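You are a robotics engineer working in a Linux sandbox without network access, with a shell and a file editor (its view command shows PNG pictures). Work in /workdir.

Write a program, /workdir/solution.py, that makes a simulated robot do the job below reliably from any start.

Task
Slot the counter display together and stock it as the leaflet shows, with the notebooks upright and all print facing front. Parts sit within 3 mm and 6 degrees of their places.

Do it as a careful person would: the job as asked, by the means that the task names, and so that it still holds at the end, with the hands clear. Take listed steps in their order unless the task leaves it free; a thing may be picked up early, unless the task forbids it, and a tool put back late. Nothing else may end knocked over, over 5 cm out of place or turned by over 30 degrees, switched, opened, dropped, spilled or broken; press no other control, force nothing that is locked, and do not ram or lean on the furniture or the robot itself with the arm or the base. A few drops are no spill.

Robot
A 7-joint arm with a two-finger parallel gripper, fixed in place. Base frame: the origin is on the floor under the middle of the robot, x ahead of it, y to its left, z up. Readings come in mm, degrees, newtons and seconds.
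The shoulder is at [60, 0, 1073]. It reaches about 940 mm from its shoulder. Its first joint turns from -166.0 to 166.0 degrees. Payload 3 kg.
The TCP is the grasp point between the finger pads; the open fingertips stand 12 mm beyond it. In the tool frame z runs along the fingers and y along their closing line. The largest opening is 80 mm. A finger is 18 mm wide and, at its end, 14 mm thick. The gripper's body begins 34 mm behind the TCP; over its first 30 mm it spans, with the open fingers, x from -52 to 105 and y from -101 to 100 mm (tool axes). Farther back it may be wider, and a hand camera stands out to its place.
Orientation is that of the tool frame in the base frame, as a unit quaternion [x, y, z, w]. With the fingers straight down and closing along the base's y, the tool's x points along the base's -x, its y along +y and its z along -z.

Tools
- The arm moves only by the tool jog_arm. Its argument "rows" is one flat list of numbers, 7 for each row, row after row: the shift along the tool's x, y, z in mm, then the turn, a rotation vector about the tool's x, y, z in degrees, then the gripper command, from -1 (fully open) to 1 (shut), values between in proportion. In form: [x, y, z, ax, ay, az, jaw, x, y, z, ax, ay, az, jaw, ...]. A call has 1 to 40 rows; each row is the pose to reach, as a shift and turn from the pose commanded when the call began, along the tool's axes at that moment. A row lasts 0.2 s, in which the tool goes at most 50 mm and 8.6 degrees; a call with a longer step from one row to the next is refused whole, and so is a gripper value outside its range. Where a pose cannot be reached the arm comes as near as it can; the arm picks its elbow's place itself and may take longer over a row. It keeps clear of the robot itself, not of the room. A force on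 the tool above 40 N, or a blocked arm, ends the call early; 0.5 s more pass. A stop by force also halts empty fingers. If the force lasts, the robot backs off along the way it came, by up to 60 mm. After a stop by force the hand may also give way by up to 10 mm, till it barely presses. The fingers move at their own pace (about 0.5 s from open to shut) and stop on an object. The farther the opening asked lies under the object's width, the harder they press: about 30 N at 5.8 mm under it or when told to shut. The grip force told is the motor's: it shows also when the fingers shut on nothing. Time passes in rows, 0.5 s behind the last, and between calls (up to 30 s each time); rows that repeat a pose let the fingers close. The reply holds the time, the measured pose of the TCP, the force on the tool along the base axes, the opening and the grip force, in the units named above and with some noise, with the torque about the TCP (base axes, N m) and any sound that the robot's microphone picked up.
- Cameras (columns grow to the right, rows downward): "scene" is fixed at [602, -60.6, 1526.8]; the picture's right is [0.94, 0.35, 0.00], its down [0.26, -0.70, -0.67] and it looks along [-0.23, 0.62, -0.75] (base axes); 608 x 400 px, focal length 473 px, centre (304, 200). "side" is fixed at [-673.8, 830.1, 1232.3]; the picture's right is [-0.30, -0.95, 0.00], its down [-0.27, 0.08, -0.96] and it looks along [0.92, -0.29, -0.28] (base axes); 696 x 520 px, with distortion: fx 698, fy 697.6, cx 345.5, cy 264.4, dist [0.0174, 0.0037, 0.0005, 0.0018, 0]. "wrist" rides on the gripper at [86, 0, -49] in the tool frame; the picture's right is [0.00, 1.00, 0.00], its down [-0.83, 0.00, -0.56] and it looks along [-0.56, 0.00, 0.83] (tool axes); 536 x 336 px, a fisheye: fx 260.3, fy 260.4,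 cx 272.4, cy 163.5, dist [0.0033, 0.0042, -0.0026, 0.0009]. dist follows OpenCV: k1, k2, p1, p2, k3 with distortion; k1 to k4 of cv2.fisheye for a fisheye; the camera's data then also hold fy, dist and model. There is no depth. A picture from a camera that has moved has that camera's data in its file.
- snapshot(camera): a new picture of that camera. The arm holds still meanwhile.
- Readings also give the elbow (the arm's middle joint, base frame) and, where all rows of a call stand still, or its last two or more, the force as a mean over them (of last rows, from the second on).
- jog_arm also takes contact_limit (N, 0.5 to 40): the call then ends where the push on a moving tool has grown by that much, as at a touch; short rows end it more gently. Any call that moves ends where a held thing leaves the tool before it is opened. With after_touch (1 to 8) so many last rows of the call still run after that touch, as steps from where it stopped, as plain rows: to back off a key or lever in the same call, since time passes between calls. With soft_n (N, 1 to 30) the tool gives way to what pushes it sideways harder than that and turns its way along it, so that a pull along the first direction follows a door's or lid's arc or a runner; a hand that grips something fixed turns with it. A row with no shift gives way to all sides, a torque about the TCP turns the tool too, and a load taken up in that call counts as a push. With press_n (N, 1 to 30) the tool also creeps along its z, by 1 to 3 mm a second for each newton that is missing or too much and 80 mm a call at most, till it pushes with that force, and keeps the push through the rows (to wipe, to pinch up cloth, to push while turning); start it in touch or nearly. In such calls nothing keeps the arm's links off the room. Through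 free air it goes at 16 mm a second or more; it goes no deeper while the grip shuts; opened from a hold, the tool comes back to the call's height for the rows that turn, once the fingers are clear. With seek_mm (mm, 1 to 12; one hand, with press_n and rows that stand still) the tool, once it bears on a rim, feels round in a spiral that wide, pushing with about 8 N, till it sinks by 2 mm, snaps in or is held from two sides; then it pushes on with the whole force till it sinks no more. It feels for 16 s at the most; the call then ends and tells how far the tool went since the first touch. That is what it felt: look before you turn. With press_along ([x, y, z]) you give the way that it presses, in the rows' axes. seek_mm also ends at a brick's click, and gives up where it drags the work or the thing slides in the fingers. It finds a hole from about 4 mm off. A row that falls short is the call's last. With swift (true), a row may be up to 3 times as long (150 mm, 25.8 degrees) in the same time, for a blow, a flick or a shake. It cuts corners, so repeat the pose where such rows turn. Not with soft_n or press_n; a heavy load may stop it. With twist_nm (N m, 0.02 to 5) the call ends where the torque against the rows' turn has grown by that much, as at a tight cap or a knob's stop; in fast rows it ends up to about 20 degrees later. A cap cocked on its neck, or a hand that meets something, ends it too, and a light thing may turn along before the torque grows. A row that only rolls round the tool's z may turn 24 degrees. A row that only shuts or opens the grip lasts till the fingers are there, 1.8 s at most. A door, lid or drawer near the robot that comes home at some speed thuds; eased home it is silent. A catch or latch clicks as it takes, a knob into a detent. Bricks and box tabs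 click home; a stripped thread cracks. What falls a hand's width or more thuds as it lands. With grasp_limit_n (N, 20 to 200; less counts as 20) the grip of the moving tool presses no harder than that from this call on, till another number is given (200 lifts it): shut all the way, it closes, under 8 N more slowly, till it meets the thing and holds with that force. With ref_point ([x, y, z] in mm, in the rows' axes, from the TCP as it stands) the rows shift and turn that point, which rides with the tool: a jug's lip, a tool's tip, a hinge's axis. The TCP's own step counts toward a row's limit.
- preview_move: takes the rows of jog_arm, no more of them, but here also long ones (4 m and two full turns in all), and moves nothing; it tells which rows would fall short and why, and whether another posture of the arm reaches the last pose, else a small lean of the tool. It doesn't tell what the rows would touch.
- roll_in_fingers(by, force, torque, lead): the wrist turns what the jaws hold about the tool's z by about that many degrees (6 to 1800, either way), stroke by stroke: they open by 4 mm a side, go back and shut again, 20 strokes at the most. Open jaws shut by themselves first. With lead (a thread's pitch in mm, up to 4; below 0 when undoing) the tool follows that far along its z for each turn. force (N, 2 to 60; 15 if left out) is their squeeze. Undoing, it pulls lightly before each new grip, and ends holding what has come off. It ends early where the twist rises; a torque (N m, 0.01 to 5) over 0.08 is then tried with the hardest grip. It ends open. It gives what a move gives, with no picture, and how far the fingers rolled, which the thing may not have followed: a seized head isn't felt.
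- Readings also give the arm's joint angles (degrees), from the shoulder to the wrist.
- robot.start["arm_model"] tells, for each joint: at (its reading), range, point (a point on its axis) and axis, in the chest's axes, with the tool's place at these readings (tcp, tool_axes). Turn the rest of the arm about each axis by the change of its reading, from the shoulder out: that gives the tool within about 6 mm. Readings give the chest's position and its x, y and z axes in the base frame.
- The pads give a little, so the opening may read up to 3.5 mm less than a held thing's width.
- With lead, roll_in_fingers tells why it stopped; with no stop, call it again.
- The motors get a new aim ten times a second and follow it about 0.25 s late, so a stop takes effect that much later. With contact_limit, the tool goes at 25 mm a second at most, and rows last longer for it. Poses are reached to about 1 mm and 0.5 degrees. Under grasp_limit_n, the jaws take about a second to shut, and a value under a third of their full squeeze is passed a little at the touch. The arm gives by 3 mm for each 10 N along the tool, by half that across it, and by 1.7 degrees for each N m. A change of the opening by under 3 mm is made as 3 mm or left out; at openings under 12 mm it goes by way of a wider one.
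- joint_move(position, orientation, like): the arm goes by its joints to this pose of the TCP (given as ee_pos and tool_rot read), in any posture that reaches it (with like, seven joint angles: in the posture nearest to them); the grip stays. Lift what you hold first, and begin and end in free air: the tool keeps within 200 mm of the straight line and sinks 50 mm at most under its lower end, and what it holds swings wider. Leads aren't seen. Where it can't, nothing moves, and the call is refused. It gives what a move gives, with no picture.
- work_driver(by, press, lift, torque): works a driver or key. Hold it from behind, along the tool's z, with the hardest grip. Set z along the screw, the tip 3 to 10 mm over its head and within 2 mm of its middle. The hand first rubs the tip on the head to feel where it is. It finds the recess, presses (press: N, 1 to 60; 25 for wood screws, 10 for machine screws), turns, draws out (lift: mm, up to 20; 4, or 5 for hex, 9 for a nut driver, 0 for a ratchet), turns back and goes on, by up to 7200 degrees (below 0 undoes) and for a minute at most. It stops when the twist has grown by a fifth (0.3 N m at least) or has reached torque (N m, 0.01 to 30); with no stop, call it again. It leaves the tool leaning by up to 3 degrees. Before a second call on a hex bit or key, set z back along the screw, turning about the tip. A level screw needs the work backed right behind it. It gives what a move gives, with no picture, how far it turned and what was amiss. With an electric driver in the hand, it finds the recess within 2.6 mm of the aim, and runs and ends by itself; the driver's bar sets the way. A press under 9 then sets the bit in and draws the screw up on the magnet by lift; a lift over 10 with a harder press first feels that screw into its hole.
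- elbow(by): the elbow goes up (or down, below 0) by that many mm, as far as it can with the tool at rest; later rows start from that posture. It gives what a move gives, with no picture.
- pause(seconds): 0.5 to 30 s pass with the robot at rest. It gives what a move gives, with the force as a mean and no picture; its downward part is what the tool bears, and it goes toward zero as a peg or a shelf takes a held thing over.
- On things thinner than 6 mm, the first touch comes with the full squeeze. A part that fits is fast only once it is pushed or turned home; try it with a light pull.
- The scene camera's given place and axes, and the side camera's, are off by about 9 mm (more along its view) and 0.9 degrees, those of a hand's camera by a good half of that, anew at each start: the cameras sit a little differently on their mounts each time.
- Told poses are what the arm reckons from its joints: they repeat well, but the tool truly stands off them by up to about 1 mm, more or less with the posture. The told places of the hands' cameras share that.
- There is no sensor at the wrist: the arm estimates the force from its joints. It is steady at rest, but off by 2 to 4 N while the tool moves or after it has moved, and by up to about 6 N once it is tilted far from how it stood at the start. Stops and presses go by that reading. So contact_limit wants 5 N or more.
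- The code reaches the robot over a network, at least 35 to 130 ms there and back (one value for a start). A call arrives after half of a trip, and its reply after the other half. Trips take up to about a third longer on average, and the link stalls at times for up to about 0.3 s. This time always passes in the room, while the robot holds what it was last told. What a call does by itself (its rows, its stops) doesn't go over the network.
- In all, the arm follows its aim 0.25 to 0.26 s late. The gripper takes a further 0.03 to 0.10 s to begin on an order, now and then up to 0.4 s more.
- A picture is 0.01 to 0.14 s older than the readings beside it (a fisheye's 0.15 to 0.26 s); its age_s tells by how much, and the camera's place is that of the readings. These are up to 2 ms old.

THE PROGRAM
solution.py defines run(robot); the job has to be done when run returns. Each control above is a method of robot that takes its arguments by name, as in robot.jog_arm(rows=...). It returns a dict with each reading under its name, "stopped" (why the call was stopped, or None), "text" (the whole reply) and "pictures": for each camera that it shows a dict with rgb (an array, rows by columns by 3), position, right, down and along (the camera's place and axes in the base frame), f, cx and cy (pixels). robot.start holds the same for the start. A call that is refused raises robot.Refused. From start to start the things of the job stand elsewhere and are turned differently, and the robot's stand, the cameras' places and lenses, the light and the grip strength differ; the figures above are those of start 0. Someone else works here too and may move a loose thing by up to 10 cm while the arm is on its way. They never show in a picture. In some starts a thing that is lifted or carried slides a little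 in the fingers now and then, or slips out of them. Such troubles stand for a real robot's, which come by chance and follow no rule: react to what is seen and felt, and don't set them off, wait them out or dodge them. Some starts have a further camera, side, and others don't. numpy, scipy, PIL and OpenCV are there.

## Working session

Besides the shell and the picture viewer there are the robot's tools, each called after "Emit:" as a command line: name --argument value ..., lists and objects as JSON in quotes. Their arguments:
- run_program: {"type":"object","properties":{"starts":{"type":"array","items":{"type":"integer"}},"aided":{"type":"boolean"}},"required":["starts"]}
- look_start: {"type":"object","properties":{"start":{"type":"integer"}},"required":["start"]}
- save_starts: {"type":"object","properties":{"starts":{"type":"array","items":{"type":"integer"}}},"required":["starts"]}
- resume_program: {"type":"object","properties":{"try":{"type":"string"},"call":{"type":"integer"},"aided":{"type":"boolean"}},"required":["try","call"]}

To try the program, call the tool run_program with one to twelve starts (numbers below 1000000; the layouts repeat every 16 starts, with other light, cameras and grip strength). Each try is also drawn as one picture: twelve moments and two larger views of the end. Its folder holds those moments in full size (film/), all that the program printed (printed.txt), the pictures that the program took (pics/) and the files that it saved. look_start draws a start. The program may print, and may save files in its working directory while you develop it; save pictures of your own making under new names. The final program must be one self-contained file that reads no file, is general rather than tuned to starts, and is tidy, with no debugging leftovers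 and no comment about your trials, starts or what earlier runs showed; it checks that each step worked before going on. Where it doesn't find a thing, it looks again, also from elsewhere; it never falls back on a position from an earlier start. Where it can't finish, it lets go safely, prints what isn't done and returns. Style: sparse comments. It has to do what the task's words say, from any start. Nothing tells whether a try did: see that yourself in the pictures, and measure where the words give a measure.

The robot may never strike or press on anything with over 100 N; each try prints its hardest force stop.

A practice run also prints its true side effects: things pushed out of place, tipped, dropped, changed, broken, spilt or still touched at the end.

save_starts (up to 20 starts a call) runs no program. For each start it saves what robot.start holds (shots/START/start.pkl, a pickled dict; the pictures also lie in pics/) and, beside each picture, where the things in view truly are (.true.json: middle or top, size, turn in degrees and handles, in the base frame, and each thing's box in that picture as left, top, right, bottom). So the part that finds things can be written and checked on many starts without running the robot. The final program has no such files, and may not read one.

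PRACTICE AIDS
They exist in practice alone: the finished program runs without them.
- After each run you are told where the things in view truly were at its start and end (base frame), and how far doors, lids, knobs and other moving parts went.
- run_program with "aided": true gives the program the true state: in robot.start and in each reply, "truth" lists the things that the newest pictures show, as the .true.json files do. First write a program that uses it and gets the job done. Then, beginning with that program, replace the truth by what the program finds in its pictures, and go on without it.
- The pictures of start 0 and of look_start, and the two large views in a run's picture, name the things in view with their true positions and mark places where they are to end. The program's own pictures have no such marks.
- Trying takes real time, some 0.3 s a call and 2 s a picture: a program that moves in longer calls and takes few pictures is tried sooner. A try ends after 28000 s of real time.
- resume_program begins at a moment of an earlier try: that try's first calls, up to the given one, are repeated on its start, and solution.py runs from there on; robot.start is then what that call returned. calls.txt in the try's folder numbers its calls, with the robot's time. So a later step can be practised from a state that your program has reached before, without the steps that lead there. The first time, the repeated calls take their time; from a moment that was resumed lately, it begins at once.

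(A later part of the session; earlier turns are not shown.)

View /workdir/tmp/a.png

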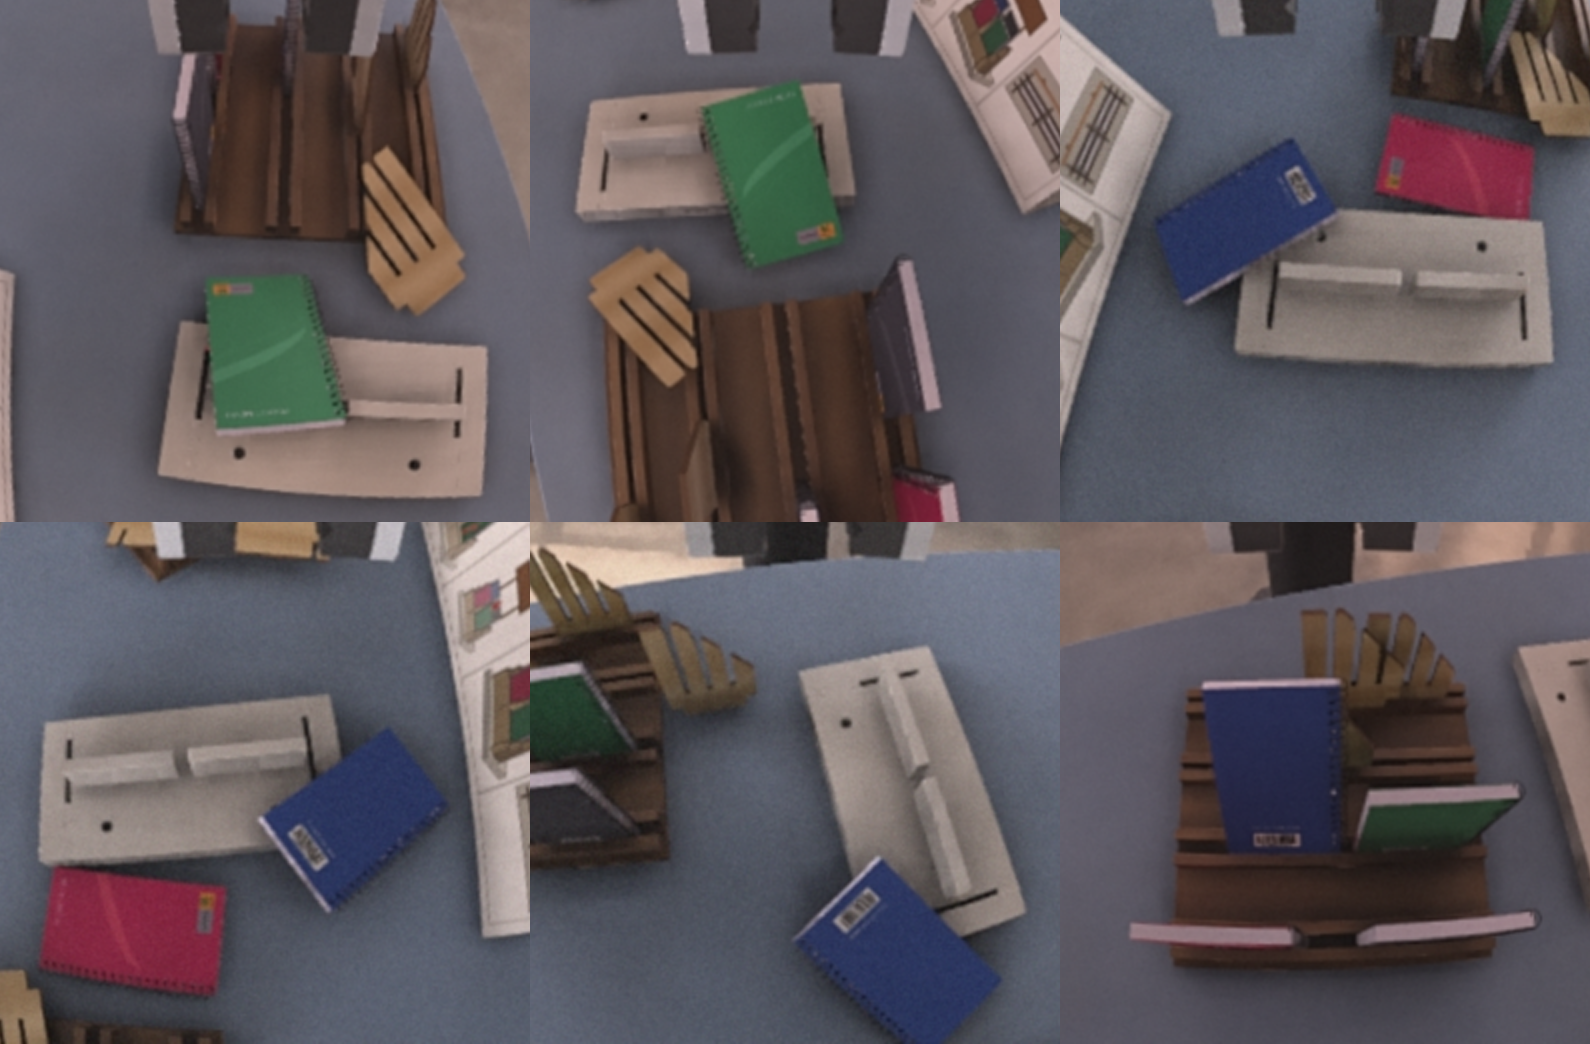

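```bash
cd /workdir/dev; wc -l p*.py; cat p1_geo.py p2_vis.py
```

```text
  299 p1_geo.py
  190 p2_vis.py
  137 p3_find.py
  199 p4_arm.py
  573 p5_job.py
 1398 total
"""Slots the counter display together and stocks it, guided by the wrist camera.

Lengths are mm and angles degrees. A part's own frame has x along its width, y through
its thickness (print faces -y) and z up from its foot.
"""
import functools
import itertools

import cv2
import numpy as np
from scipy.ndimage import gaussian_filter1d
from scipy.spatial import ConvexHull
from scipy.spatial.transform import Rotation

TABLE = 740.0
SHOULDER = np.array([60.0, 0.0, 1073.0])

# Colours as they look beside the table's, which gives the white balance.
COLOURS = {
    "table": (110, 114, 126), "plinth": (190, 172, 160), "slot": (55, 47, 43), "face": (205, 165, 124),
    "edge": (116, 86, 66), "holder": (86, 63, 50), "orange": (245, 155, 70), "post": (185, 143, 113),
    "green": (72, 145, 100), "blue": (70, 92, 168), "red": (172, 46, 84), "black": (60, 56, 61),
    "pages": (190, 174, 178), "paper": (225, 205, 198), "pad": (60, 57, 58), "finger": (190, 182, 184),
}
MATERIALS = list(COLOURS)
PALETTE = np.array(list(COLOURS.values()), np.float32)


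# ---------------------------------------------------------------- poses

def pose(shift=(0, 0, 0), turn=(0, 0, 0)):
    m = np.eye(4)
    m[:3, :3] = Rotation.from_rotvec(np.asarray(turn, float), degrees=True).as_matrix()
    m[:3, 3] = shift
    return m


def standing(x, y, z, yaw=0.0):
    return pose((x, y, z), (0, 0, yaw))


def inverse(m):
    return np.linalg.inv(m)


def carry(m, points):
    return np.asarray(points, float) @ m[:3, :3].T + m[:3, 3]


def twist(m):
    return np.r_[m[:3, 3], Rotation.from_matrix(m[:3, :3]).as_rotvec(degrees=True)]


def heading(m):
    return np.degrees(np.arctan2(m[1, 0], m[0, 0]))


def bearing(p):
    return np.degrees(np.arctan2(p[1] - SHOULDER[1], p[0] - SHOULDER[0]))


def radius(p):
    return np.hypot(p[0] - SHOULDER[0], p[1] - SHOULDER[1])


def polar(azimuth, r, z):
    a = np.radians(azimuth)
    return np.array([SHOULDER[0] + r * np.cos(a), SHOULDER[1] + r * np.sin(a), z])


def wrap(angle):
    return (angle + 180) % 360 - 180


def unit(v):
    return v / (np.linalg.norm(v, axis=-1, keepdims=True) + 1e-9)


# ---------------------------------------------------------------- shapes

class Solid:
    """A convex piece; its faces across y have one material, the others another."""
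    PLANES = 14

    def __init__(self, corners, face, rim=None):
        self.corners = np.array(corners, float)
        equations = ConvexHull(self.corners).equations
        planes = equations[np.unique(equations.round(3) + 0.0, axis=0, return_index=True)[1]]
        on = np.abs(self.corners @ planes[:, :3].T + planes[:, 3]) < 1e-3
        self.edges = [(self.corners[i], self.corners[j])
                      for i, j in itertools.combinations(range(len(on)), 2) if (on[i] & on[j]).sum() > 1]
        self.planes = planes[np.arange(self.PLANES) % len(planes)]
        self.material = np.where(np.abs(self.planes[:, 1]) > 0.99, MATERIALS.index(face), MATERIALS.index(rim or face))


def plate(outline, y=(-2, 2), face="face", rim="edge"):
    return Solid([(x, side, z) for x, z in outline for side in y], face, rim)


def block(x, y, z, face, rim=None):
    return Solid(list(itertools.product(x, y, z)), face, rim)


def peg(x, y, rings, material, sides=12):
    turns = (np.arange(sides) + 0.5) * 2 * np.pi / sides
    return Solid([(x + r * np.cos(a), y + r * np.sin(a), z) for r, z in rings for a in turns], material)


def mirrored(outline):
    return [[(side * x, z) for x, z in outline] for side in (-1, 1)]


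SLOT_X, SLOT_Y, HOLE_X, HOLE_Y, PLINTH_TOP = 90.0, -13.0, 60.0, 32.0, 22.0
PITCH, GAP = 17.0, 2.25
POST_Y = 5.75


def plinth_shape():
    top = (PLINTH_TOP, PLINTH_TOP + 0.02)
    solids = [block((-112, 112), (-55, 55), (0, PLINTH_TOP), "plinth")]
    for s in (-1, 1):
        solids += [block((s * 5, s * 84), (-9.5, 0.5), (PLINTH_TOP, 52), "plinth"),
                   block((s * SLOT_X - 2.3, s * SLOT_X + 2.3), (SLOT_Y - 25.3, SLOT_Y + 25.3), top, "slot"),
                   peg(s * HOLE_X, HOLE_Y, [(4.3, z) for z in top], "slot")]
    return solids


def side_shape():
    a, b = PITCH - GAP, PITCH + GAP
    return [plate(outline) for outline in (
        [(-23.5, 0), (23.5, 0), (25, 1.5), (25, 14), (-25, 14), (-25, 1.5)],
        [(-34, 14), (34, 14), (34, 34), (-34, 34)],
        [(-34, 34), (-b, 34), (-b, 68), (-b - 1, 72.6), (-34, 52)],
        [(-a, 34), (-GAP, 34), (-GAP, 93), (-GAP - 1, 98), (1 - a, 82.4), (-a, 76)],
        [(GAP, 34), (a, 34), (a, 113), (a - 1, 118), (10, 118), (GAP + 1, 107.9), (GAP, 102)],
        [(b, 34), (34, 34), (34, 118), (b + 1, 118), (b, 113)])]


def cross_shape(height):
    a, b = SLOT_X - GAP, SLOT_X + GAP
    outlines = [[(1 - a, 0), (a - 1, 0), (a, 4), (a, 20), (-a, 20), (-a, 4)],
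                [(-104, 20), (104, 20), (104, 36), (-104, 36)]]
    outlines += mirrored([(b + 1, 0), (104, 0), (104, 20), (b, 20), (b, 4)])
    outlines += mirrored([(GAP, 36), (104, 36), (104, height - 5), (99, height), (GAP + 1, height), (GAP, height - 4)])
    return [plate(outline) for outline in outlines]


def divider_shape():
    a, b = PITCH - GAP, PITCH + GAP
    outlines = [[(-30, 16), (30, 16), (30, 105), (0, 105), (-30, 40)]]
    outlines += mirrored([(b + 1, 0), (30, 0), (30, 16), (b, 16), (b, 4)])
    outlines += mirrored([(GAP + 1, 0), (a - 1, 0), (a, 4), (a, 16), (GAP, 16), (GAP, 4)])
    return [plate(outline) for outline in outlines]


def notebook_shape(colour):
    layers = ((-4.05, -3.7), colour), ((-3.7, 3.7), "pages"), ((3.7, 4.05), colour)
    return [block((-34.5, 40.3), y, (0, 127), material) for y, material in layers]


def header_shape():
    solids = [block((-95, 95), (-2 - POST_Y, 2 - POST_Y), (178, 244), "orange")]
    for x in (-HOLE_X, HOLE_X):
        solids += [peg(x, 0, [(3.9, 4), (3.9, 214)], "post", 8), peg(x, 0, [(2, 0), (3.9, 4)], "post", 8)]
    return solids


def holder_shape(grooves):
    solids = [block((-112, 112), (-110, 110), (0, 8), "holder")]
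    for y, width in grooves:
        solids += [block((-108, 108), (y + s * width / 2, y + s * (width / 2 + 8)), (8, 24), "holder") for s in (-1, 1)]
    return solids


def leaflet_shape():
    lean = pose(turn=(-30, 0, 0))
    return [Solid(carry(lean, list(itertools.product((-213, 213), (0, 3), (0, 305)))), "paper")]


def finger_shape(opening):
    solids, g = [], opening / 2
    for s in (-1, 1):
        shank = ((8.1, -6), (15, -6), (18, -21), (27, -21), (18, -40), (27, -40))
        solids += [block((-8.45, 8.45), (s * g, s * (g + 9.4)), (-5.95, 9.45), "pad"),
                   block((-8.45, 8.45), (s * (g + 9.4), s * (g + 14)), (-5.95, 9.45), "finger"),
                   Solid([(x, s * (g + y), z) for x in (-8.45, 8.45) for y, z in shank[:4]], "finger"),
                   Solid([(x, s * (g + y), z) for x in (-10, 10) for y, z in shank[2:]], "finger")]
    return solids


class Body:
    """A rigid thing, posed in its parent's frame. It may stand off its rest pose by about play."""

    def __init__(self, name, solids, parent=None, rest=None, play=(0.6, 0.3, 0.2, 1.5, 0.2, 0.2)):
        self.name, self.play = name, play
        self.put(parent, rest)
        self.reshape(solids)

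    def put(self, parent, rest):
        self.parent, self.rest, self.local = parent, rest, rest

    def reshape(self, solids):
        self.solids = solids
        self.planes = np.array([s.planes for s in solids])
        self.material = np.array([s.material for s in solids])
        self.corners = np.vstack([s.corners for s in solids])
        self.edges = np.array([(a, b) for s in solids for a, b in s.edges if np.linalg.norm(b - a) > 1.5])
        self.skin = self.surface()

    def edge_points(self, eye, spacing, near):
        """Points along the edges with their directions, about spacing radians apart as seen from eye or from near."""
        a, b = self.edges[:, 0], self.edges[:, 1]
        eye = carry(inverse(self.world), eye)
        angle = np.minimum(np.linalg.norm(unit(a - eye) - unit(b - eye), axis=1), np.linalg.norm(a - b, axis=1) / near) / spacing
        count = np.where(angle > 0.3, np.ceil(angle).astype(int) + 1, 0)
        edge = np.repeat(np.arange(len(a)), count)
        share = (np.arange(len(edge)) - (np.cumsum(count) - count)[edge] + 1) / (count[edge] + 1)
        return a[edge] + share[:, None] * (b - a)[edge], unit(b - a)[edge]

    def surface(self, spacing=7.0):
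        points = []
        for solid in self.solids:
            for a, b, c in solid.corners[ConvexHull(solid.corners).simplices]:
                n, m = (int(np.linalg.norm(d - a) / spacing * 2) + 1 for d in (b, c))
                u, v = np.meshgrid(np.linspace(0, 1, n + 1), np.linspace(0, 1, m + 1))
                points.append((a + u[..., None] * (b - a) + v[..., None] * (c - a))[u + v < 1.001])
        points = np.vstack(points)
        return points[np.unique(np.floor(points / spacing), axis=0, return_index=True)[1]]

    @property
    def world(self):
        return self.local if self.parent is None else self.parent.world @ self.local

    def within(self, other):
        return self is other or (self.parent is not None and self.parent.within(other))


def cast(bodies, origin, rays):
    """Follows unit rays to the first surface: its distance, body, material and normal."""
    down = np.minimum(rays[:, 2], -1e-3)
    depth = (TABLE - origin[2]) / down
    owner, material = np.full(len(rays), -1), np.zeros(len(rays), int)
    normal = np.tile([0.0, 0.0, 1.0], (len(rays), 1))
    for index, body in enumerate(bodies):
        m = body.world
        start, along = carry(inverse(m), origin), rays @ m[:3, :3] + 1e-12
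        t0, t1 = (body.corners.min(0) - start) / along, (body.corners.max(0) - start) / along
        near = np.flatnonzero(np.maximum(np.minimum(t0, t1).max(1), 0) <= np.maximum(t0, t1).min(1))
        if not len(near):
            continue
        slope = np.einsum("ni,spi->nsp", along[near], body.planes[..., :3])
        t = -(body.planes[..., :3] @ start + body.planes[..., 3]) / slope
        entries = np.where(slope < 0, t, -np.inf)
        entry = entries.max(2)
        entry[(entry <= 0) | (entry > np.where(slope > 0, t, np.inf).min(2))] = np.inf
        solid, row = entry.argmin(1), np.arange(len(near))
        first = entry[row, solid] < depth[near]
        hit, solid, row = near[first], solid[first], row[first]
        face = entries[row, solid].argmax(1)
        depth[hit], owner[hit], material[hit] = entry[row, solid], index, body.material[solid, face]
        normal[hit] = body.planes[solid, face, :3] @ m[:3, :3].T
    return depth, owner, material, normal


class Scene:
    """What is known of the work place."""

    def __init__(self):
        self.plinth = Body("plinth", plinth_shape())
        self.book_holder = Body("book holder", holder_shape([(-90, 4.8), (-35, 4.8), (25, 9.6), (90, 9.6)]))
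        self.board_holder = Body("board holder", holder_shape([(-90, 4.8), (-35, 4.8), (25, 4.8)])
                                 + [block((-80, 80), (75.5, 105), (8, 40), "holder")])
        self.leaflet = Body("leaflet", leaflet_shape())
        self.hand, self.opening = Body("hand", finger_shape(0)), -1
        books, boards = self.book_holder, self.board_holder
        self.sides = [Body("side board", side_shape(), books, standing(x, -90, 8)) for x in (-58, 58)]
        self.divider = Body("divider", divider_shape(), books, standing(0, -35, 8))
        self.notebooks = [Body(colour + " notebook", notebook_shape(colour), books, standing(x, y, 8), (1.5, 1, 0.2, 1.5, 0.2, 1))
                          for colour, x, y in (("green", -57, 25), ("blue", 57, 25), ("black", -57, 90), ("red", 57, 90))]
        self.boards = [Body(name + " cross board", cross_shape(height), boards, standing(0, y, 8))
                       for name, height, y in (("low", 48, -90), ("medium", 74, -35), ("tall", 100, 25))]
        self.header = Body("header", header_shape(), boards, standing(0, 90, 8), (1, 1, 1, 1.5, 0.3, 0.5))
        self.parts = self.sides + self.boards + [self.divider] + self.notebooks + [self.header]
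        self.bases = [self.plinth, books, boards, self.leaflet]

    def set_hand(self, where, opening):
        if opening != self.opening:
            self.hand.reshape(finger_shape(opening))
            out = np.abs(self.hand.edges[..., 1]).max(1) - opening / 2
            self.hand.edges = self.hand.edges[(out > 1) & (out < 10)]  # only the pads' outer edges are sharp
            self.opening = opening
        self.hand.local = where

    def known(self):
        return [b for b in self.bases + self.parts + [self.hand]
                if b.local is not None and (b.parent is None or b.parent.local is not None)]

    def group(self, base):
        return [b for b in self.bases + self.parts if b.within(base)]


# ---------------------------------------------------------------- seeing

class Lens:
    """The wrist camera's error on its mount, as a pose in the camera's frame."""

    def __init__(self):
        self.local, self.rest = np.eye(4), None


class View:
    """One picture of the wrist camera, with the pose of the hand that took it."""

    def __init__(self, picture, lens, hand, opening):
        self.image = picture["rgb"].astype(np.float32)
        self.lens, self.hand, self.opening = lens, hand, opening
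        self.told = pose(picture["position"])
        u, _, vt = np.linalg.svd(np.array([picture["right"], picture["down"], picture["along"]], float).T)
        self.told[:3, :3] = u @ vt
        self.focal = np.array([picture["f"], picture.get("fy", picture["f"])])
        self.centre = np.array([picture["cx"], picture["cy"]])
        self.dist = picture["dist"]

    @property
    def camera(self):
        return self.told @ self.lens.local

    def project(self, points):
        q = carry(inverse(self.camera), points)
        r = np.hypot(q[..., 0], q[..., 1]) + 1e-9
        angle = np.arctan2(r, q[..., 2])
        bent = angle * np.polyval(list(self.dist[::-1]) + [1], np.minimum(angle, 1.3) ** 2)
        return q[..., :2] * (bent / r)[..., None] * self.focal + self.centre

    def inside(self, uv, margin=4):
        height, width = self.image.shape[:2]
        in_circle = np.linalg.norm((uv - self.centre) / self.focal, axis=-1) < 1.02
        return in_circle & (uv > margin).all(-1) & (uv < (width - 1 - margin, height - 1 - margin)).all(-1)

    def sample(self, uv, image=None):
        uv = uv.astype(np.float32)
        return cv2.remap(self.image if image is None else image, uv[..., 0], uv[..., 1], cv2.INTER_LINEAR,
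                         borderMode=cv2.BORDER_REPLICATE)


class Edges:
    """The edges that some bodies should show in a view, and the picture's profile across each.

    Offsets are in pixels, which are widened for what is closer than NEAR unless the hand holds it.
    """
    STEP, NEAR = 0.25, 140.0

    def __init__(self, scene, view, bodies, reach):
        self.view, self.bodies, self.hand = view, bodies, scene.hand
        scene.set_hand(view.hand, view.opening)
        eye, pixel = view.camera[:3, 3], 1 / view.focal[0]
        near = np.array([1 if b.within(scene.hand) else self.NEAR for b in bodies])
        samples = [b.edge_points(eye, 4 * pixel, n) for b, n in zip(bodies, near)]
        self.owner = np.concatenate([np.full(len(p), k) for k, (p, _) in enumerate(samples)])
        self.local = np.vstack([p for p, _ in samples])
        tangent = np.vstack([t @ b.world[:3, :3].T for b, (_, t) in zip(bodies, samples)])
        points = self.points()
        across = np.cross(unit(points - eye), tangent)
        keep = np.flatnonzero(view.inside(view.project(points)) & (np.linalg.norm(across, axis=1) > 0.1))
        points, across, tangent = points[keep], unit(across[keep]), tangent[keep]

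        distance, rays, known = np.linalg.norm(points - eye, axis=1), unit(points - eye), scene.known()
        scale = np.maximum(near[self.owner[keep]] / distance, 1)[:, None]
        seen = cast(known, eye, rays)[0] > distance - 0.5
        sides = (cast(known, eye, unit(rays + k * pixel * scale * across)) for k in (-0.9, 0.9))
        depths, _, materials, normals = zip(*sides)
        seen &= np.abs(np.array(depths) - distance).min(0) < 6 * pixel * scale[:, 0] * distance
        left, right = (PALETTE[m] * (0.78 + 0.22 * n[:, 2:].clip(-0.5, 1)) for m, n in zip(materials, normals))
        crease = materials[0] == materials[1]
        change = np.where(crease[:, None], 0.2 * left * ((normals[0] * normals[1]).sum(1) < 0.6)[:, None], right - left)
        contrast = np.linalg.norm(change, axis=1) / ((left + right).mean(1) / 2 + 15)
        use = seen & (contrast > 0.2)
        self.owner, self.local = self.owner[keep[use]], self.local[keep[use]]
        points, across, tangent, change, contrast, crease, scale = (
            v[use] for v in (points, across, tangent, change, contrast, crease, scale))
        self.weight = np.minimum(contrast / 0.8, 1)

        self.uv = view.project(points)
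        along = unit(view.project(points + 0.1 * tangent) - self.uv)
        normal = along[:, ::-1] * (-1, 1)
        normal *= np.sign(((view.project(points + 0.1 * across) - self.uv) * normal).sum(1))[:, None]
        self.normal, self.offsets = normal / scale, np.arange(-reach - 3, reach + 3.01, self.STEP)
        self.slope = self.strength = np.zeros((0, len(self.offsets)))
        if len(points):
            track = self.uv[:, None] + self.offsets[:, None] * (normal * scale)[:, None]
            profile = sum(view.sample(track + k * along[:, None]) for k in (-0.8, 0, 0.8)) / 3
            gradient = gaussian_filter1d(profile, 0.6 / self.STEP, axis=1, order=1) / self.STEP
            level = gaussian_filter1d(profile.mean(2), 1.5 / self.STEP, axis=1) + 15
            self.slope = (gradient * unit(change)[:, None]).sum(2)
            self.slope[crease] = np.abs(self.slope[crease])
            agreement = (self.slope / (np.linalg.norm(gradient, axis=2) + 1e-3)).clip(0, 1)
            self.strength = (self.slope * agreement / level / contrast[:, None] / 0.2).clip(0, 1) * view.inside(track, 1)

    def points(self):
        self.hand.local, points = self.view.hand, np.zeros_like(self.local)
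        for k, body in enumerate(self.bodies):
            points[self.owner == k] = carry(body.world, self.local[self.owner == k])
        return points

    def shifts(self):
        return ((self.view.project(self.points()) - self.uv) * self.normal).sum(1)

    def jacobian(self, thing, pivot):
        """Pixels across each edge for each mm and degree that a body, or the lens, moves in its frame."""
        points = self.points()
        if isinstance(thing, Lens):
            frame, follows = self.view.camera, -np.ones(len(points))
        else:
            frame, follows = thing.world @ pose(pivot), np.array([b.within(thing) for b in self.bodies])[self.owner]
        here = self.view.project(points)
        slopes = np.stack([((self.view.project(points + 0.01 * axis) - here) * self.normal).sum(1) * 100
                           for axis in frame[:3, :3].T], 1)
        arms = carry(inverse(frame), points)
        return np.c_[slopes, np.radians(np.cross(arms, slopes))] * follows[:, None]

    def match(self, window):
        """The nearest fitting edge in the picture for each point: its offset and how sure it is."""
        slope, expected = self.slope, self.shifts()
        peak = np.zeros(slope.shape, bool)
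        peak[:, 1:-1] = (slope[:, 1:-1] >= slope[:, :-2]) & (slope[:, 1:-1] > slope[:, 2:])
        away = (self.offsets - expected[:, None]) / window
        best = (peak * self.strength * np.exp(-away ** 2 / 2) * (np.abs(away) < 2)).argmax(1).clip(1, slope.shape[1] - 2)
        row = np.arange(len(best))
        a, b, c = (slope[row, best + k] for k in (-1, 0, 1))
        found = self.offsets[best] + self.STEP * (0.5 * (a - c) / np.minimum(a - 2 * b + c, -1e-6)).clip(-1, 1)
        sure = self.strength[row, best] * peak[row, best] * (np.abs(away[row, best]) < 2)
        return found, np.where(sure > 0.2, sure, 0)

    def support(self, body=None):
        """The share of the expected edges that the picture shows where they should be."""
        found, sure = self.match(1.0)
        weight = self.weight * (1 if body is None else self.owner == self.bodies.index(body))
        good = (sure > 0.25) & (np.abs(found - self.shifts()) < 0.9)
        return (weight * good).sum() / (weight.sum() + 2)


def nudge(thing, step, pivot=(0, 0, 0)):
    thing.local = thing.local @ pose(pivot) @ pose(step[:3], step[3:]) @ pose(-np.asarray(pivot))


def search(scene, view, body, spans, pivot=(0, 0, 0), reach=24):
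    """Moves a body to where its edges fit best, within spans of shift and turn."""
    edges = Edges(scene, view, scene.group(body), reach)
    if len(edges.uv) < 8:
        return
    pick = np.linspace(0, len(edges.uv) - 1, min(len(edges.uv), 500)).astype(int)
    jacobian = edges.jacobian(body, pivot)[pick]
    pixels = np.sqrt((jacobian ** 2).mean(0)) * spans
    axes = [np.linspace(-s, s, 2 * int(np.clip(np.ceil(n / 0.9), 1, 14)) + 1) if s else [0] for s, n in zip(spans, pixels)]
    steps = np.array(list(itertools.product(*axes)), np.float32)
    strength = gaussian_filter1d(edges.strength[pick], 0.5 / edges.STEP, axis=1) * edges.weight[pick, None]
    strength[:, [0, -1]] = 0
    index = np.rint((steps @ jacobian.T.astype(np.float32) - edges.offsets[0]) / edges.STEP).astype(np.int32)
    score = strength[np.arange(len(pick)), index.clip(0, len(edges.offsets) - 1)].sum(1)
    score *= 1 - 0.04 * np.linalg.norm(steps / np.maximum(spans, 1e-6), axis=1)
    nudge(body, steps[score.argmax()], pivot)


def offset(thing, pivot=(0, 0, 0)):
    """How far a part is shifted at pivot, and turned, from its rest pose."""
    return twist(pose(-np.asarray(pivot)) @ inverse(thing.rest) @ thing.local @ pose(pivot))


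def refine(scene, views, freedom, windows=(2.0, 1.0, 0.7), pivot=(0, 0, 0), also=()):
    """Fits poses to the edges in the views. freedom gives each thing's likely error in shift and turn."""
    things = list(freedom)
    bodies = [b for b in scene.known() if any(b.within(t) for t in things)] + list(also)
    sigma = np.maximum(np.concatenate([freedom[t] for t in things]), 1e-3)
    total = np.concatenate([np.zeros(6) if t.rest is None else offset(t, pivot) for t in things])
    for window in windows:
        sets = [Edges(scene, view, bodies, 2 * window + 1) for view in views]
        jacobian = np.vstack([np.hstack([e.jacobian(t, pivot) for t in things]) for e in sets])
        matches = [e.match(window) for e in sets]
        gap = np.concatenate([found for found, _ in matches])
        weight = np.concatenate([sure * e.weight for (_, sure), e in zip(matches, sets)])
        step = np.zeros(len(sigma))
        for _ in range(6):
            w = weight / (1 + ((gap - jacobian @ step) / (0.5 * window)) ** 2) / 0.6 ** 2
            normal = jacobian.T @ (jacobian * w[:, None]) + np.diag(sigma ** -2)
            step = np.linalg.solve(normal, jacobian.T @ (w * gap) - total / sigma ** 2)
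        total += step
        for thing, part in zip(things, step.reshape(-1, 6)):
            nudge(thing, part, pivot)
    return sets
```

```bash
cd /workdir/dev; cat p3_find.py
```

```text
TONE = np.array([[1, 1, 1], [3, 0, -3], [-1.5, 3, -1.5]], np.float32) / 3
KINDS = {"edge": "holder", "face": "holder", "post": "holder", "pages": "plinth", "slot": "plinth"}
CELL = 6.0
MOUNT = (4, 4, 7, 0.6, 0.6, 0.6)


def tones(view):
    """Log brightness and two log colour ratios of each pixel, taken against the table's, and how washed out it is."""
    image = cv2.GaussianBlur(view.image, (0, 0), 0.8)
    logs = np.log(image + 8) @ TONE.T
    ring = np.array([[polar(a, r, TABLE) for r in range(380, 900, 15)] for a in range(0, 360, 2)])
    uv = view.project(ring)
    ground = view.sample(uv, logs)[view.inside(uv)]
    table = np.median(ground[ground[:, 1] <= np.quantile(ground[:, 1], 0.25)], 0)
    for _ in range(3):
        table = np.median(ground[(np.abs(ground - table) <= (0.6, 0.07, 0.07)).all(1)], 0)
    return logs - table, ((image.mean(2) - 230) / 15).clip(0, 1)


def likenesses(view):
    """For each kind of surface, how much each pixel looks like it, from 0 to 1."""
    tone, washed = tones(view)
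    likes = {}
    for kind in ("table", "plinth", "holder", "orange", "green", "blue", "red", "black"):
        centre = TONE @ np.log((np.array(COLOURS[kind]) + 8) / (np.array(COLOURS["table"]) + 8))
        darker, lighter = {"table": (-0.6, 0.3), "holder": (-0.2, 0.7), "plinth": (-0.2, 0.1)}.get(kind, (-0.5, 0))
        away, hue = tone - centre, centre * (0, 1, 1)
        away -= away[..., :1].clip(darker, lighter) * (1, 0.1 * (kind == "table"), 0)
        away -= (away @ hue / (hue @ hue + 1e-6)).clip(-0.1, 0.3)[..., None] * hue
        spread = np.array([0.35, 0.07, 0.05]) + np.array([0, 0.1, 0.1]) * np.linalg.norm(hue)
        likes[kind] = np.exp(-0.5 * ((away / spread) ** 2).sum(-1)) * (1 - washed) + washed * (kind == "plinth")
    total = sum(likes.values()) + 0.1
    likes = {kind: (1.1 * like / total).astype(np.float32) for kind, like in likes.items()}
    busy = cv2.blur(np.abs(tone[..., 0] - cv2.blur(tone[..., 0], (7, 7))), (21, 21))
    likes["paper"] = (1.3 * cv2.blur(likes["plinth"], (5, 5)) * (busy / 0.06).clip(0, 1)).astype(np.float32)
    return likes


def unhidden(scene, view, base):
    """A mask of the pixels where base could show."""
    scene.set_hand(view.hand, view.opening)
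    covered = np.zeros(view.image.shape[:2], np.uint8)
    for body in (b for b in scene.known() if b.within(scene.hand) or (base is scene.leaflet and b is not base)):
        for solid in body.solids:
            outline = cv2.convexHull(view.project(carry(body.world, solid.corners)).astype(np.int32))
            cv2.fillConvexPoly(covered, outline, 1)
    return 1 - cv2.dilate(covered, np.ones((9, 9), np.uint8)).astype(np.float32)


def template(scene, base, eye):
    """Points on a standing thing and on the table round it, with what each should look like from eye."""
    bodies = scene.group(base)
    lo, hi = base.corners.min(0) - 10, base.corners.max(0) + 10
    ring = [(x, y, 0) for x in np.linspace(lo[0], hi[0], 25) for y in (lo[1], hi[1])]
    ring += [(x, y, 0) for y in np.linspace(lo[1], hi[1], 25) for x in (lo[0], hi[0])]
    if base is scene.leaflet:
        ring = [p for p in ring if p[1] < 100]
    points = np.vstack([carry(b.world, b.skin) for b in bodies] + [carry(base.world, ring)])
    if base is scene.leaflet:
        points = points[points[:, 2] < TABLE + 130]
    distance = np.linalg.norm(points - eye, axis=1)
    depth, _, material, _ = cast(bodies, eye, unit(points - eye))
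    kinds = np.array([KINDS.get(m, m) for m in MATERIALS])[material]
    seen = np.abs(depth - distance) < 1
    seen[:-len(ring)] &= kinds[:-len(ring)] != "table"
    local, entries = carry(inverse(base.world), points), []
    for kind in np.unique(kinds[seen]):
        mine = local[seen & (kinds == kind)]
        count = min(len(mine), 60 if kind == "table" else int(4 * np.sqrt(len(mine))))
        entries += [(kind, p) for p in mine[np.random.default_rng(0).permutation(len(mine))[:count]]]
    return entries


def candidates(scene, views, base, entries, centre, span, count):
    """The best few places and headings on the table for a template."""
    half, margin = int(span / CELL), int(270 / CELL)
    ticks = np.arange(-half - margin, half + margin + 1) * CELL
    grid = np.stack(np.meshgrid(centre[0] + ticks, centre[1] + ticks, indexing="ij"), -1)
    likes, masks = [likenesses(v) for v in views], [unhidden(scene, v, base) for v in views]

    @functools.cache
    def projected(level):
        points = np.dstack([grid, np.full(grid.shape[:2], TABLE + level)])
        return [(uv, v.inside(uv) * v.sample(uv, mask)) for v, mask in zip(views, masks) for uv in [v.project(points)]]

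    @functools.cache
    def chart(kind, level):
        levels = (0, 24) if kind == "table" else (level,)  # a thing hides the table behind its foot
        total = sum(np.max([v.sample(projected(z)[k][0], likes[k][kind]) for z in levels], 0) * projected(level)[k][1]
                    for k, v in enumerate(views))
        return ((total + 0.03) / (sum(seen for _, seen in projected(level)) + 0.1)).astype(np.float32)

    places = np.array([p for _, p in entries])
    _, groups, counts = np.unique([kind for kind, _ in entries], return_inverse=True, return_counts=True)
    yaws, size = np.arange(0, 360, 5), 2 * half + 1
    score = np.zeros((len(yaws), size, size), np.float32)
    for layer, yaw in zip(score, yaws):
        cells = np.rint(carry(standing(0, 0, 0, yaw), places)[:, :2] / CELL).astype(int) + margin
        sums = np.zeros((len(counts), size, size), np.float32)
        for (kind, p), group, (i, j) in zip(entries, groups, cells):
            sums[group] += chart(kind, round(p[2] / 12) * 12)[i:i + size, j:j + size]
        layer += np.exp(np.average(np.log(sums / counts[:, None, None] + 0.1), 0, counts)) - 0.1
        if base is scene.leaflet:  # it is set up to be read from the robot's side
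            layer *= np.abs(wrap(bearing(grid[margin:-margin, margin:-margin].transpose(2, 0, 1)) - yaw - 90)) < 45
    found = []
    for _ in range(count):
        k, i, j = np.unravel_index(score.argmax(), score.shape)
        found.append((score[k, i, j], standing(*grid[i + margin, j + margin], TABLE, yaws[k])))
        score[(k + np.arange(-2, 3)) % len(yaws), max(i - 3, 0):i + 4, max(j - 3, 0):j + 4] = 0
    return found


def find(scene, views, base, calibrated=True):
    """Searches the views for a thing that stands on the table; tells whether it was found."""
    before, lens = base.local, views[0].lens
    if before is None:
        base.local = standing(0, 0, TABLE)
        eye = np.array([0, 0 if base is scene.plinth else -300 if base is scene.leaflet else -150, TABLE + 420])
        centre, span = np.mean([v.hand[:2, 3] for v in views], 0), 620
    else:
        eye, centre, span = views[-1].camera[:3, 3], before[:2, 3], 170
    mount, results = lens.local, []
    for colour_score, guess in candidates(scene, views, base, template(scene, base, eye), centre, span, 8):
        base.local = guess
        view = min(views, key=lambda v: np.linalg.norm(v.project(guess[:3, 3] + (0, 0, 30)) - v.centre))
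        search(scene, view, base, (14, 14, 0, 0, 0, 6))
        freedom = {base: (10, 10, 0, 0, 0, 5)} | ({} if calibrated else {lens: MOUNT})
        edges, = refine(scene, [view], freedom, (3, 2, 1))
        results.append((edges.support(), colour_score, base.local))
        lens.local = mount
    support, colour_score, best = max(results, key=lambda r: r[0] + r[1])
    note("find", base.name, [r[:2] for r in results])  #D
    found = support > 0.5 and colour_score > 0.4
    base.local = best if found else before
    return found
```

```bash
cd /workdir/dev; cat p4_arm.py
```

```text
# ---------------------------------------------------------------- moving

DOWN = np.diag([-1.0, 1, -1, 1])
STRETCH = 706.0
SLACK = 30.0  # room kept under a carried part, in case it slides down in the fingers
HAND_BOXES = np.array([
    [(-28, -101, -107), (28, 101, -34)],   # body
    [(-55, -25, -85), (-28, 25, -45)],
    [(75, -18, -82), (113, 18, -44)],      # camera
    [(28, -15, -95), (95, 15, -68)],
    [(-48, -90, -165), (48, 90, -107)],    # last link
], float)


class Trouble(Exception):
    """A step went wrong; it may be tried again."""


def pointing_down(position, yaw, lean=0.0):
    """A hand pose whose camera looks towards yaw; lean swings the fingers that way."""
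    return standing(*position, yaw) @ pose(turn=(0, -lean, 0)) @ DOWN


def shifted(m, x=0.0, y=0.0, z=0.0):
    return pose((x, y, z)) @ m


def coordinates(hand):
    """Azimuth, radius, height, yaw from the azimuth, and tilt: smooth to move in for this arm."""
    axis = np.cross((0, 0, -1), hand[:3, 2])
    tilt = unit(axis) * np.degrees(np.arctan2(np.linalg.norm(axis), -hand[2, 2]))
    yaw, azimuth = heading(pose(turn=-tilt) @ hand @ DOWN), bearing(hand[:3, 3])
    return np.r_[azimuth, radius(hand[:3, 3]), hand[2, 3], wrap(yaw - azimuth - 45) + 45,
                 carry(standing(0, 0, 0, -yaw), tilt)[:2]]


def from_coordinates(c):
    return standing(*polar(*c[:3]), c[0] + c[3]) @ pose(turn=(c[4], c[5], 0)) @ DOWN


def between(start, goal, step, eased=False):
    """Poses from start (left out) to goal, at most step mm or a fifth as many degrees apart."""
    a, b = coordinates(start), coordinates(goal)
    d = b - a
    length = np.linalg.norm([np.radians(d[0]) * max(a[1], b[1]), d[1], d[2]])
    count = max(1, int(np.ceil(max(length / step, np.linalg.norm([d[0] + d[3], d[4], d[5]]) * 5 / step))))
    speeds = np.r_[0.3, 0.7, np.ones(count - 2), 0.7, 0.3] if eased and count > 2 else np.ones(count)
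    return [from_coordinates(a + d * share) for share in np.cumsum(speeds) / speeds.sum()]


def links(hand):
    """Where the flange, wrist and elbow would be with the elbow up."""
    axis = hand[:3, 2]
    flange = hand[:3, 3] - 207 * axis
    forearm = flange - SHOULDER
    for _ in range(3):
        wrist = flange - 88 * unit(forearm - forearm @ axis * axis)
        span, way = np.linalg.norm(wrist - SHOULDER), unit(wrist - SHOULDER)
        along = (327 ** 2 - 393 ** 2 + span ** 2) / (2 * span)
        elbow = SHOULDER + along * way + np.sqrt(max(327 ** 2 - along ** 2, 0)) * unit((0, 0, 1) - way[2] * way)
        forearm = wrist - elbow
    return flange, wrist, elbow


def in_reach(hand):
    flange, wrist, _ = links(hand)
    x, y, _ = (wrist - flange) @ hand[:3, :3]
    turns = wrap(np.degrees(np.arctan2(y, x)) - 45), coordinates(hand)[3] - 45
    return np.linalg.norm(wrist - SHOULDER) < STRETCH and np.abs(turns).max() < 154


def pulled_in(hand):
    """The pose, drawn towards the robot as far as the arm's length asks."""
    c = coordinates(hand)
    while np.linalg.norm(links(from_coordinates(c))[1] - SHOULDER) > STRETCH - 12 and c[1] > 300:
        c[1] -= 2
    return from_coordinates(c)


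def crossing(start, goal):
    """A way through the free air above the things that stays within reach."""
    return [pulled_in(hand) for hand in between(start, goal, 38, eased=True)]


def box_distance(points, lo, hi):
    out = np.maximum(lo - points, points - hi)
    return (np.linalg.norm(out.clip(0), axis=-1) + out.max(-1).clip(None, 0)).min(initial=99)


def clearance(hand, cloud, load=None):
    """How far the hand, the wrist and a load (body, pose in the hand) stay from the points."""
    near = cloud[np.linalg.norm(cloud - hand[:3, 3], axis=1) < 380]
    gaps = [box_distance(carry(inverse(hand), near)[:, None], HAND_BOXES[:, 0], HAND_BOXES[:, 1])]
    for a, b in itertools.pairwise(links(hand)):
        along = ((near - a) @ (b - a) / ((b - a) @ (b - a))).clip(0, 1)
        gaps.append(np.linalg.norm(near - a - along[:, None] * (b - a), axis=1).min(initial=999) - 62)
    if load:
        body, local = load
        gaps.append(box_distance(carry(inverse(hand @ local), near), body.corners.min(0) - (0, 0, SLACK), body.corners.max(0)) + 4)
    return min(gaps)


def way_clearance(poses, cloud, load=None, enough=-99):
    least = 99
    for hand in [poses[0]] + [h for a, b in itertools.pairwise(poses) for h in between(a, b, 16)]:
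        least = min(least, clearance(hand, cloud, load) if in_reach(hand) else -99)
        if least <= enough:
            break
    return least


def way_out(low, height, cloud, load=None):
    """The clearest way from a pose among the things up to the travelling height, and its clearance."""
    wanted = min(clearance(low, cloud, load) - 1, 18)
    best, best_gap = [low], -99
    sidesteps = [(0, 0)] + [(d, a) for d in (35, 70, 110) for a in range(0, 360, 45)]
    for distance, angle in sidesteps:
        a = np.radians(coordinates(low)[[0, 3]].sum() + angle)
        aside = shifted(low, distance * np.cos(a), distance * np.sin(a))
        top = pulled_in(shifted(aside, z=max(height - low[2, 3], 0)))
        way = [low] + [aside] * (distance > 0) + [top]
        gap = way_clearance(way, cloud, load, best_gap + 3)
        if gap > best_gap + 3:
            best, best_gap = way, gap
        if best_gap >= wanted:
            break
    return best, best_gap


class Arm:
    def __init__(self, robot):
        self.robot, self.reading = robot, robot.start
        self.lens, self.fix, self.jaw, self.held = Lens(), np.eye(4), -1.0, None
        self.mount = inverse(self.read_pose()) @ View(robot.start["pictures"]["wrist"], self.lens, None, 0).told

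    def read_pose(self):
        m = pose(self.reading["ee_pos"])
        m[:3, :3] = Rotation.from_quat(self.reading["tool_rot"]).as_matrix()
        return m

    @property
    def pose(self):
        """The hand's pose, made to agree with the camera's in the last picture."""
        return self.read_pose() @ self.fix

    @property
    def opening(self):
        return self.reading["opening"]

    def look(self):
        view = View(self.robot.snapshot(camera="wrist")["pictures"]["wrist"], self.lens, None, self.opening)
        view.hand, view.read = view.told @ inverse(self.mount), self.read_pose()
        self.fix = inverse(view.read) @ view.hand
        return view

    def follow(self, poses, **options):
        """Runs through the poses; tells whether nothing stopped the arm."""
        while poses:
            here = self.pose
            turned = [abs((coordinates(p) - coordinates(here))[[0, 3]].sum()) > 150 for p in poses[:39]]
            count = turned.index(True) if any(turned) else len(turned)
            batch, poses = poses[:count], poses[count:]
            rows = [np.r_[twist(inverse(here) @ p), self.jaw] for p in batch + batch[-1:]]
            self.reading = self.robot.jog_arm(rows=np.ravel(rows).tolist(), **options)
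            if self.held and (self.opening < 1.5 or "left the tool" in (self.reading["stopped"] or "")):
                part, self.held = self.held, None
                part.put(None, None)
                raise Trouble(f"the {part.name} has slipped out of the fingers")
            if self.reading["stopped"] or "out of reach" in self.reading["text"]:
                note("stop", self.reading["stopped"] or "out of reach", self.reading["ee_pos"], self.reading["wrist_force"])  #D
                return False
        return True

    def sweep(self, poses):
        if not self.follow(poses):
            raise Trouble(self.reading["stopped"] or "out of reach")

    def move(self, *goals, step=40):
        self.sweep([p for a, b in itertools.pairwise((self.pose,) + goals) for p in between(a, b, step, eased=True)])

    def feel(self, *goals, force=6, step=1.5):
        """Moves slowly until something is touched; tells whether the goal was reached without a touch."""
        way = [p for a, b in itertools.pairwise((self.pose,) + goals) for p in between(a, b, step)]
        return self.follow(way, contact_limit=force)

    def sound(self, goal):
        """Like feel, but a touch counts only if it is felt twice in the same place."""
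        last = self.pose + np.inf
        while not self.feel(goal):
            if np.linalg.norm((self.pose - last)[:3, 3]) < 1.5:
                return False
            last = self.pose
        return True

    def grip(self, opening):
        self.jaw = 1 - opening / 40
        self.reading = self.robot.jog_arm(rows=[0, 0, 0, 0, 0, 0, self.jaw] * 3)
```

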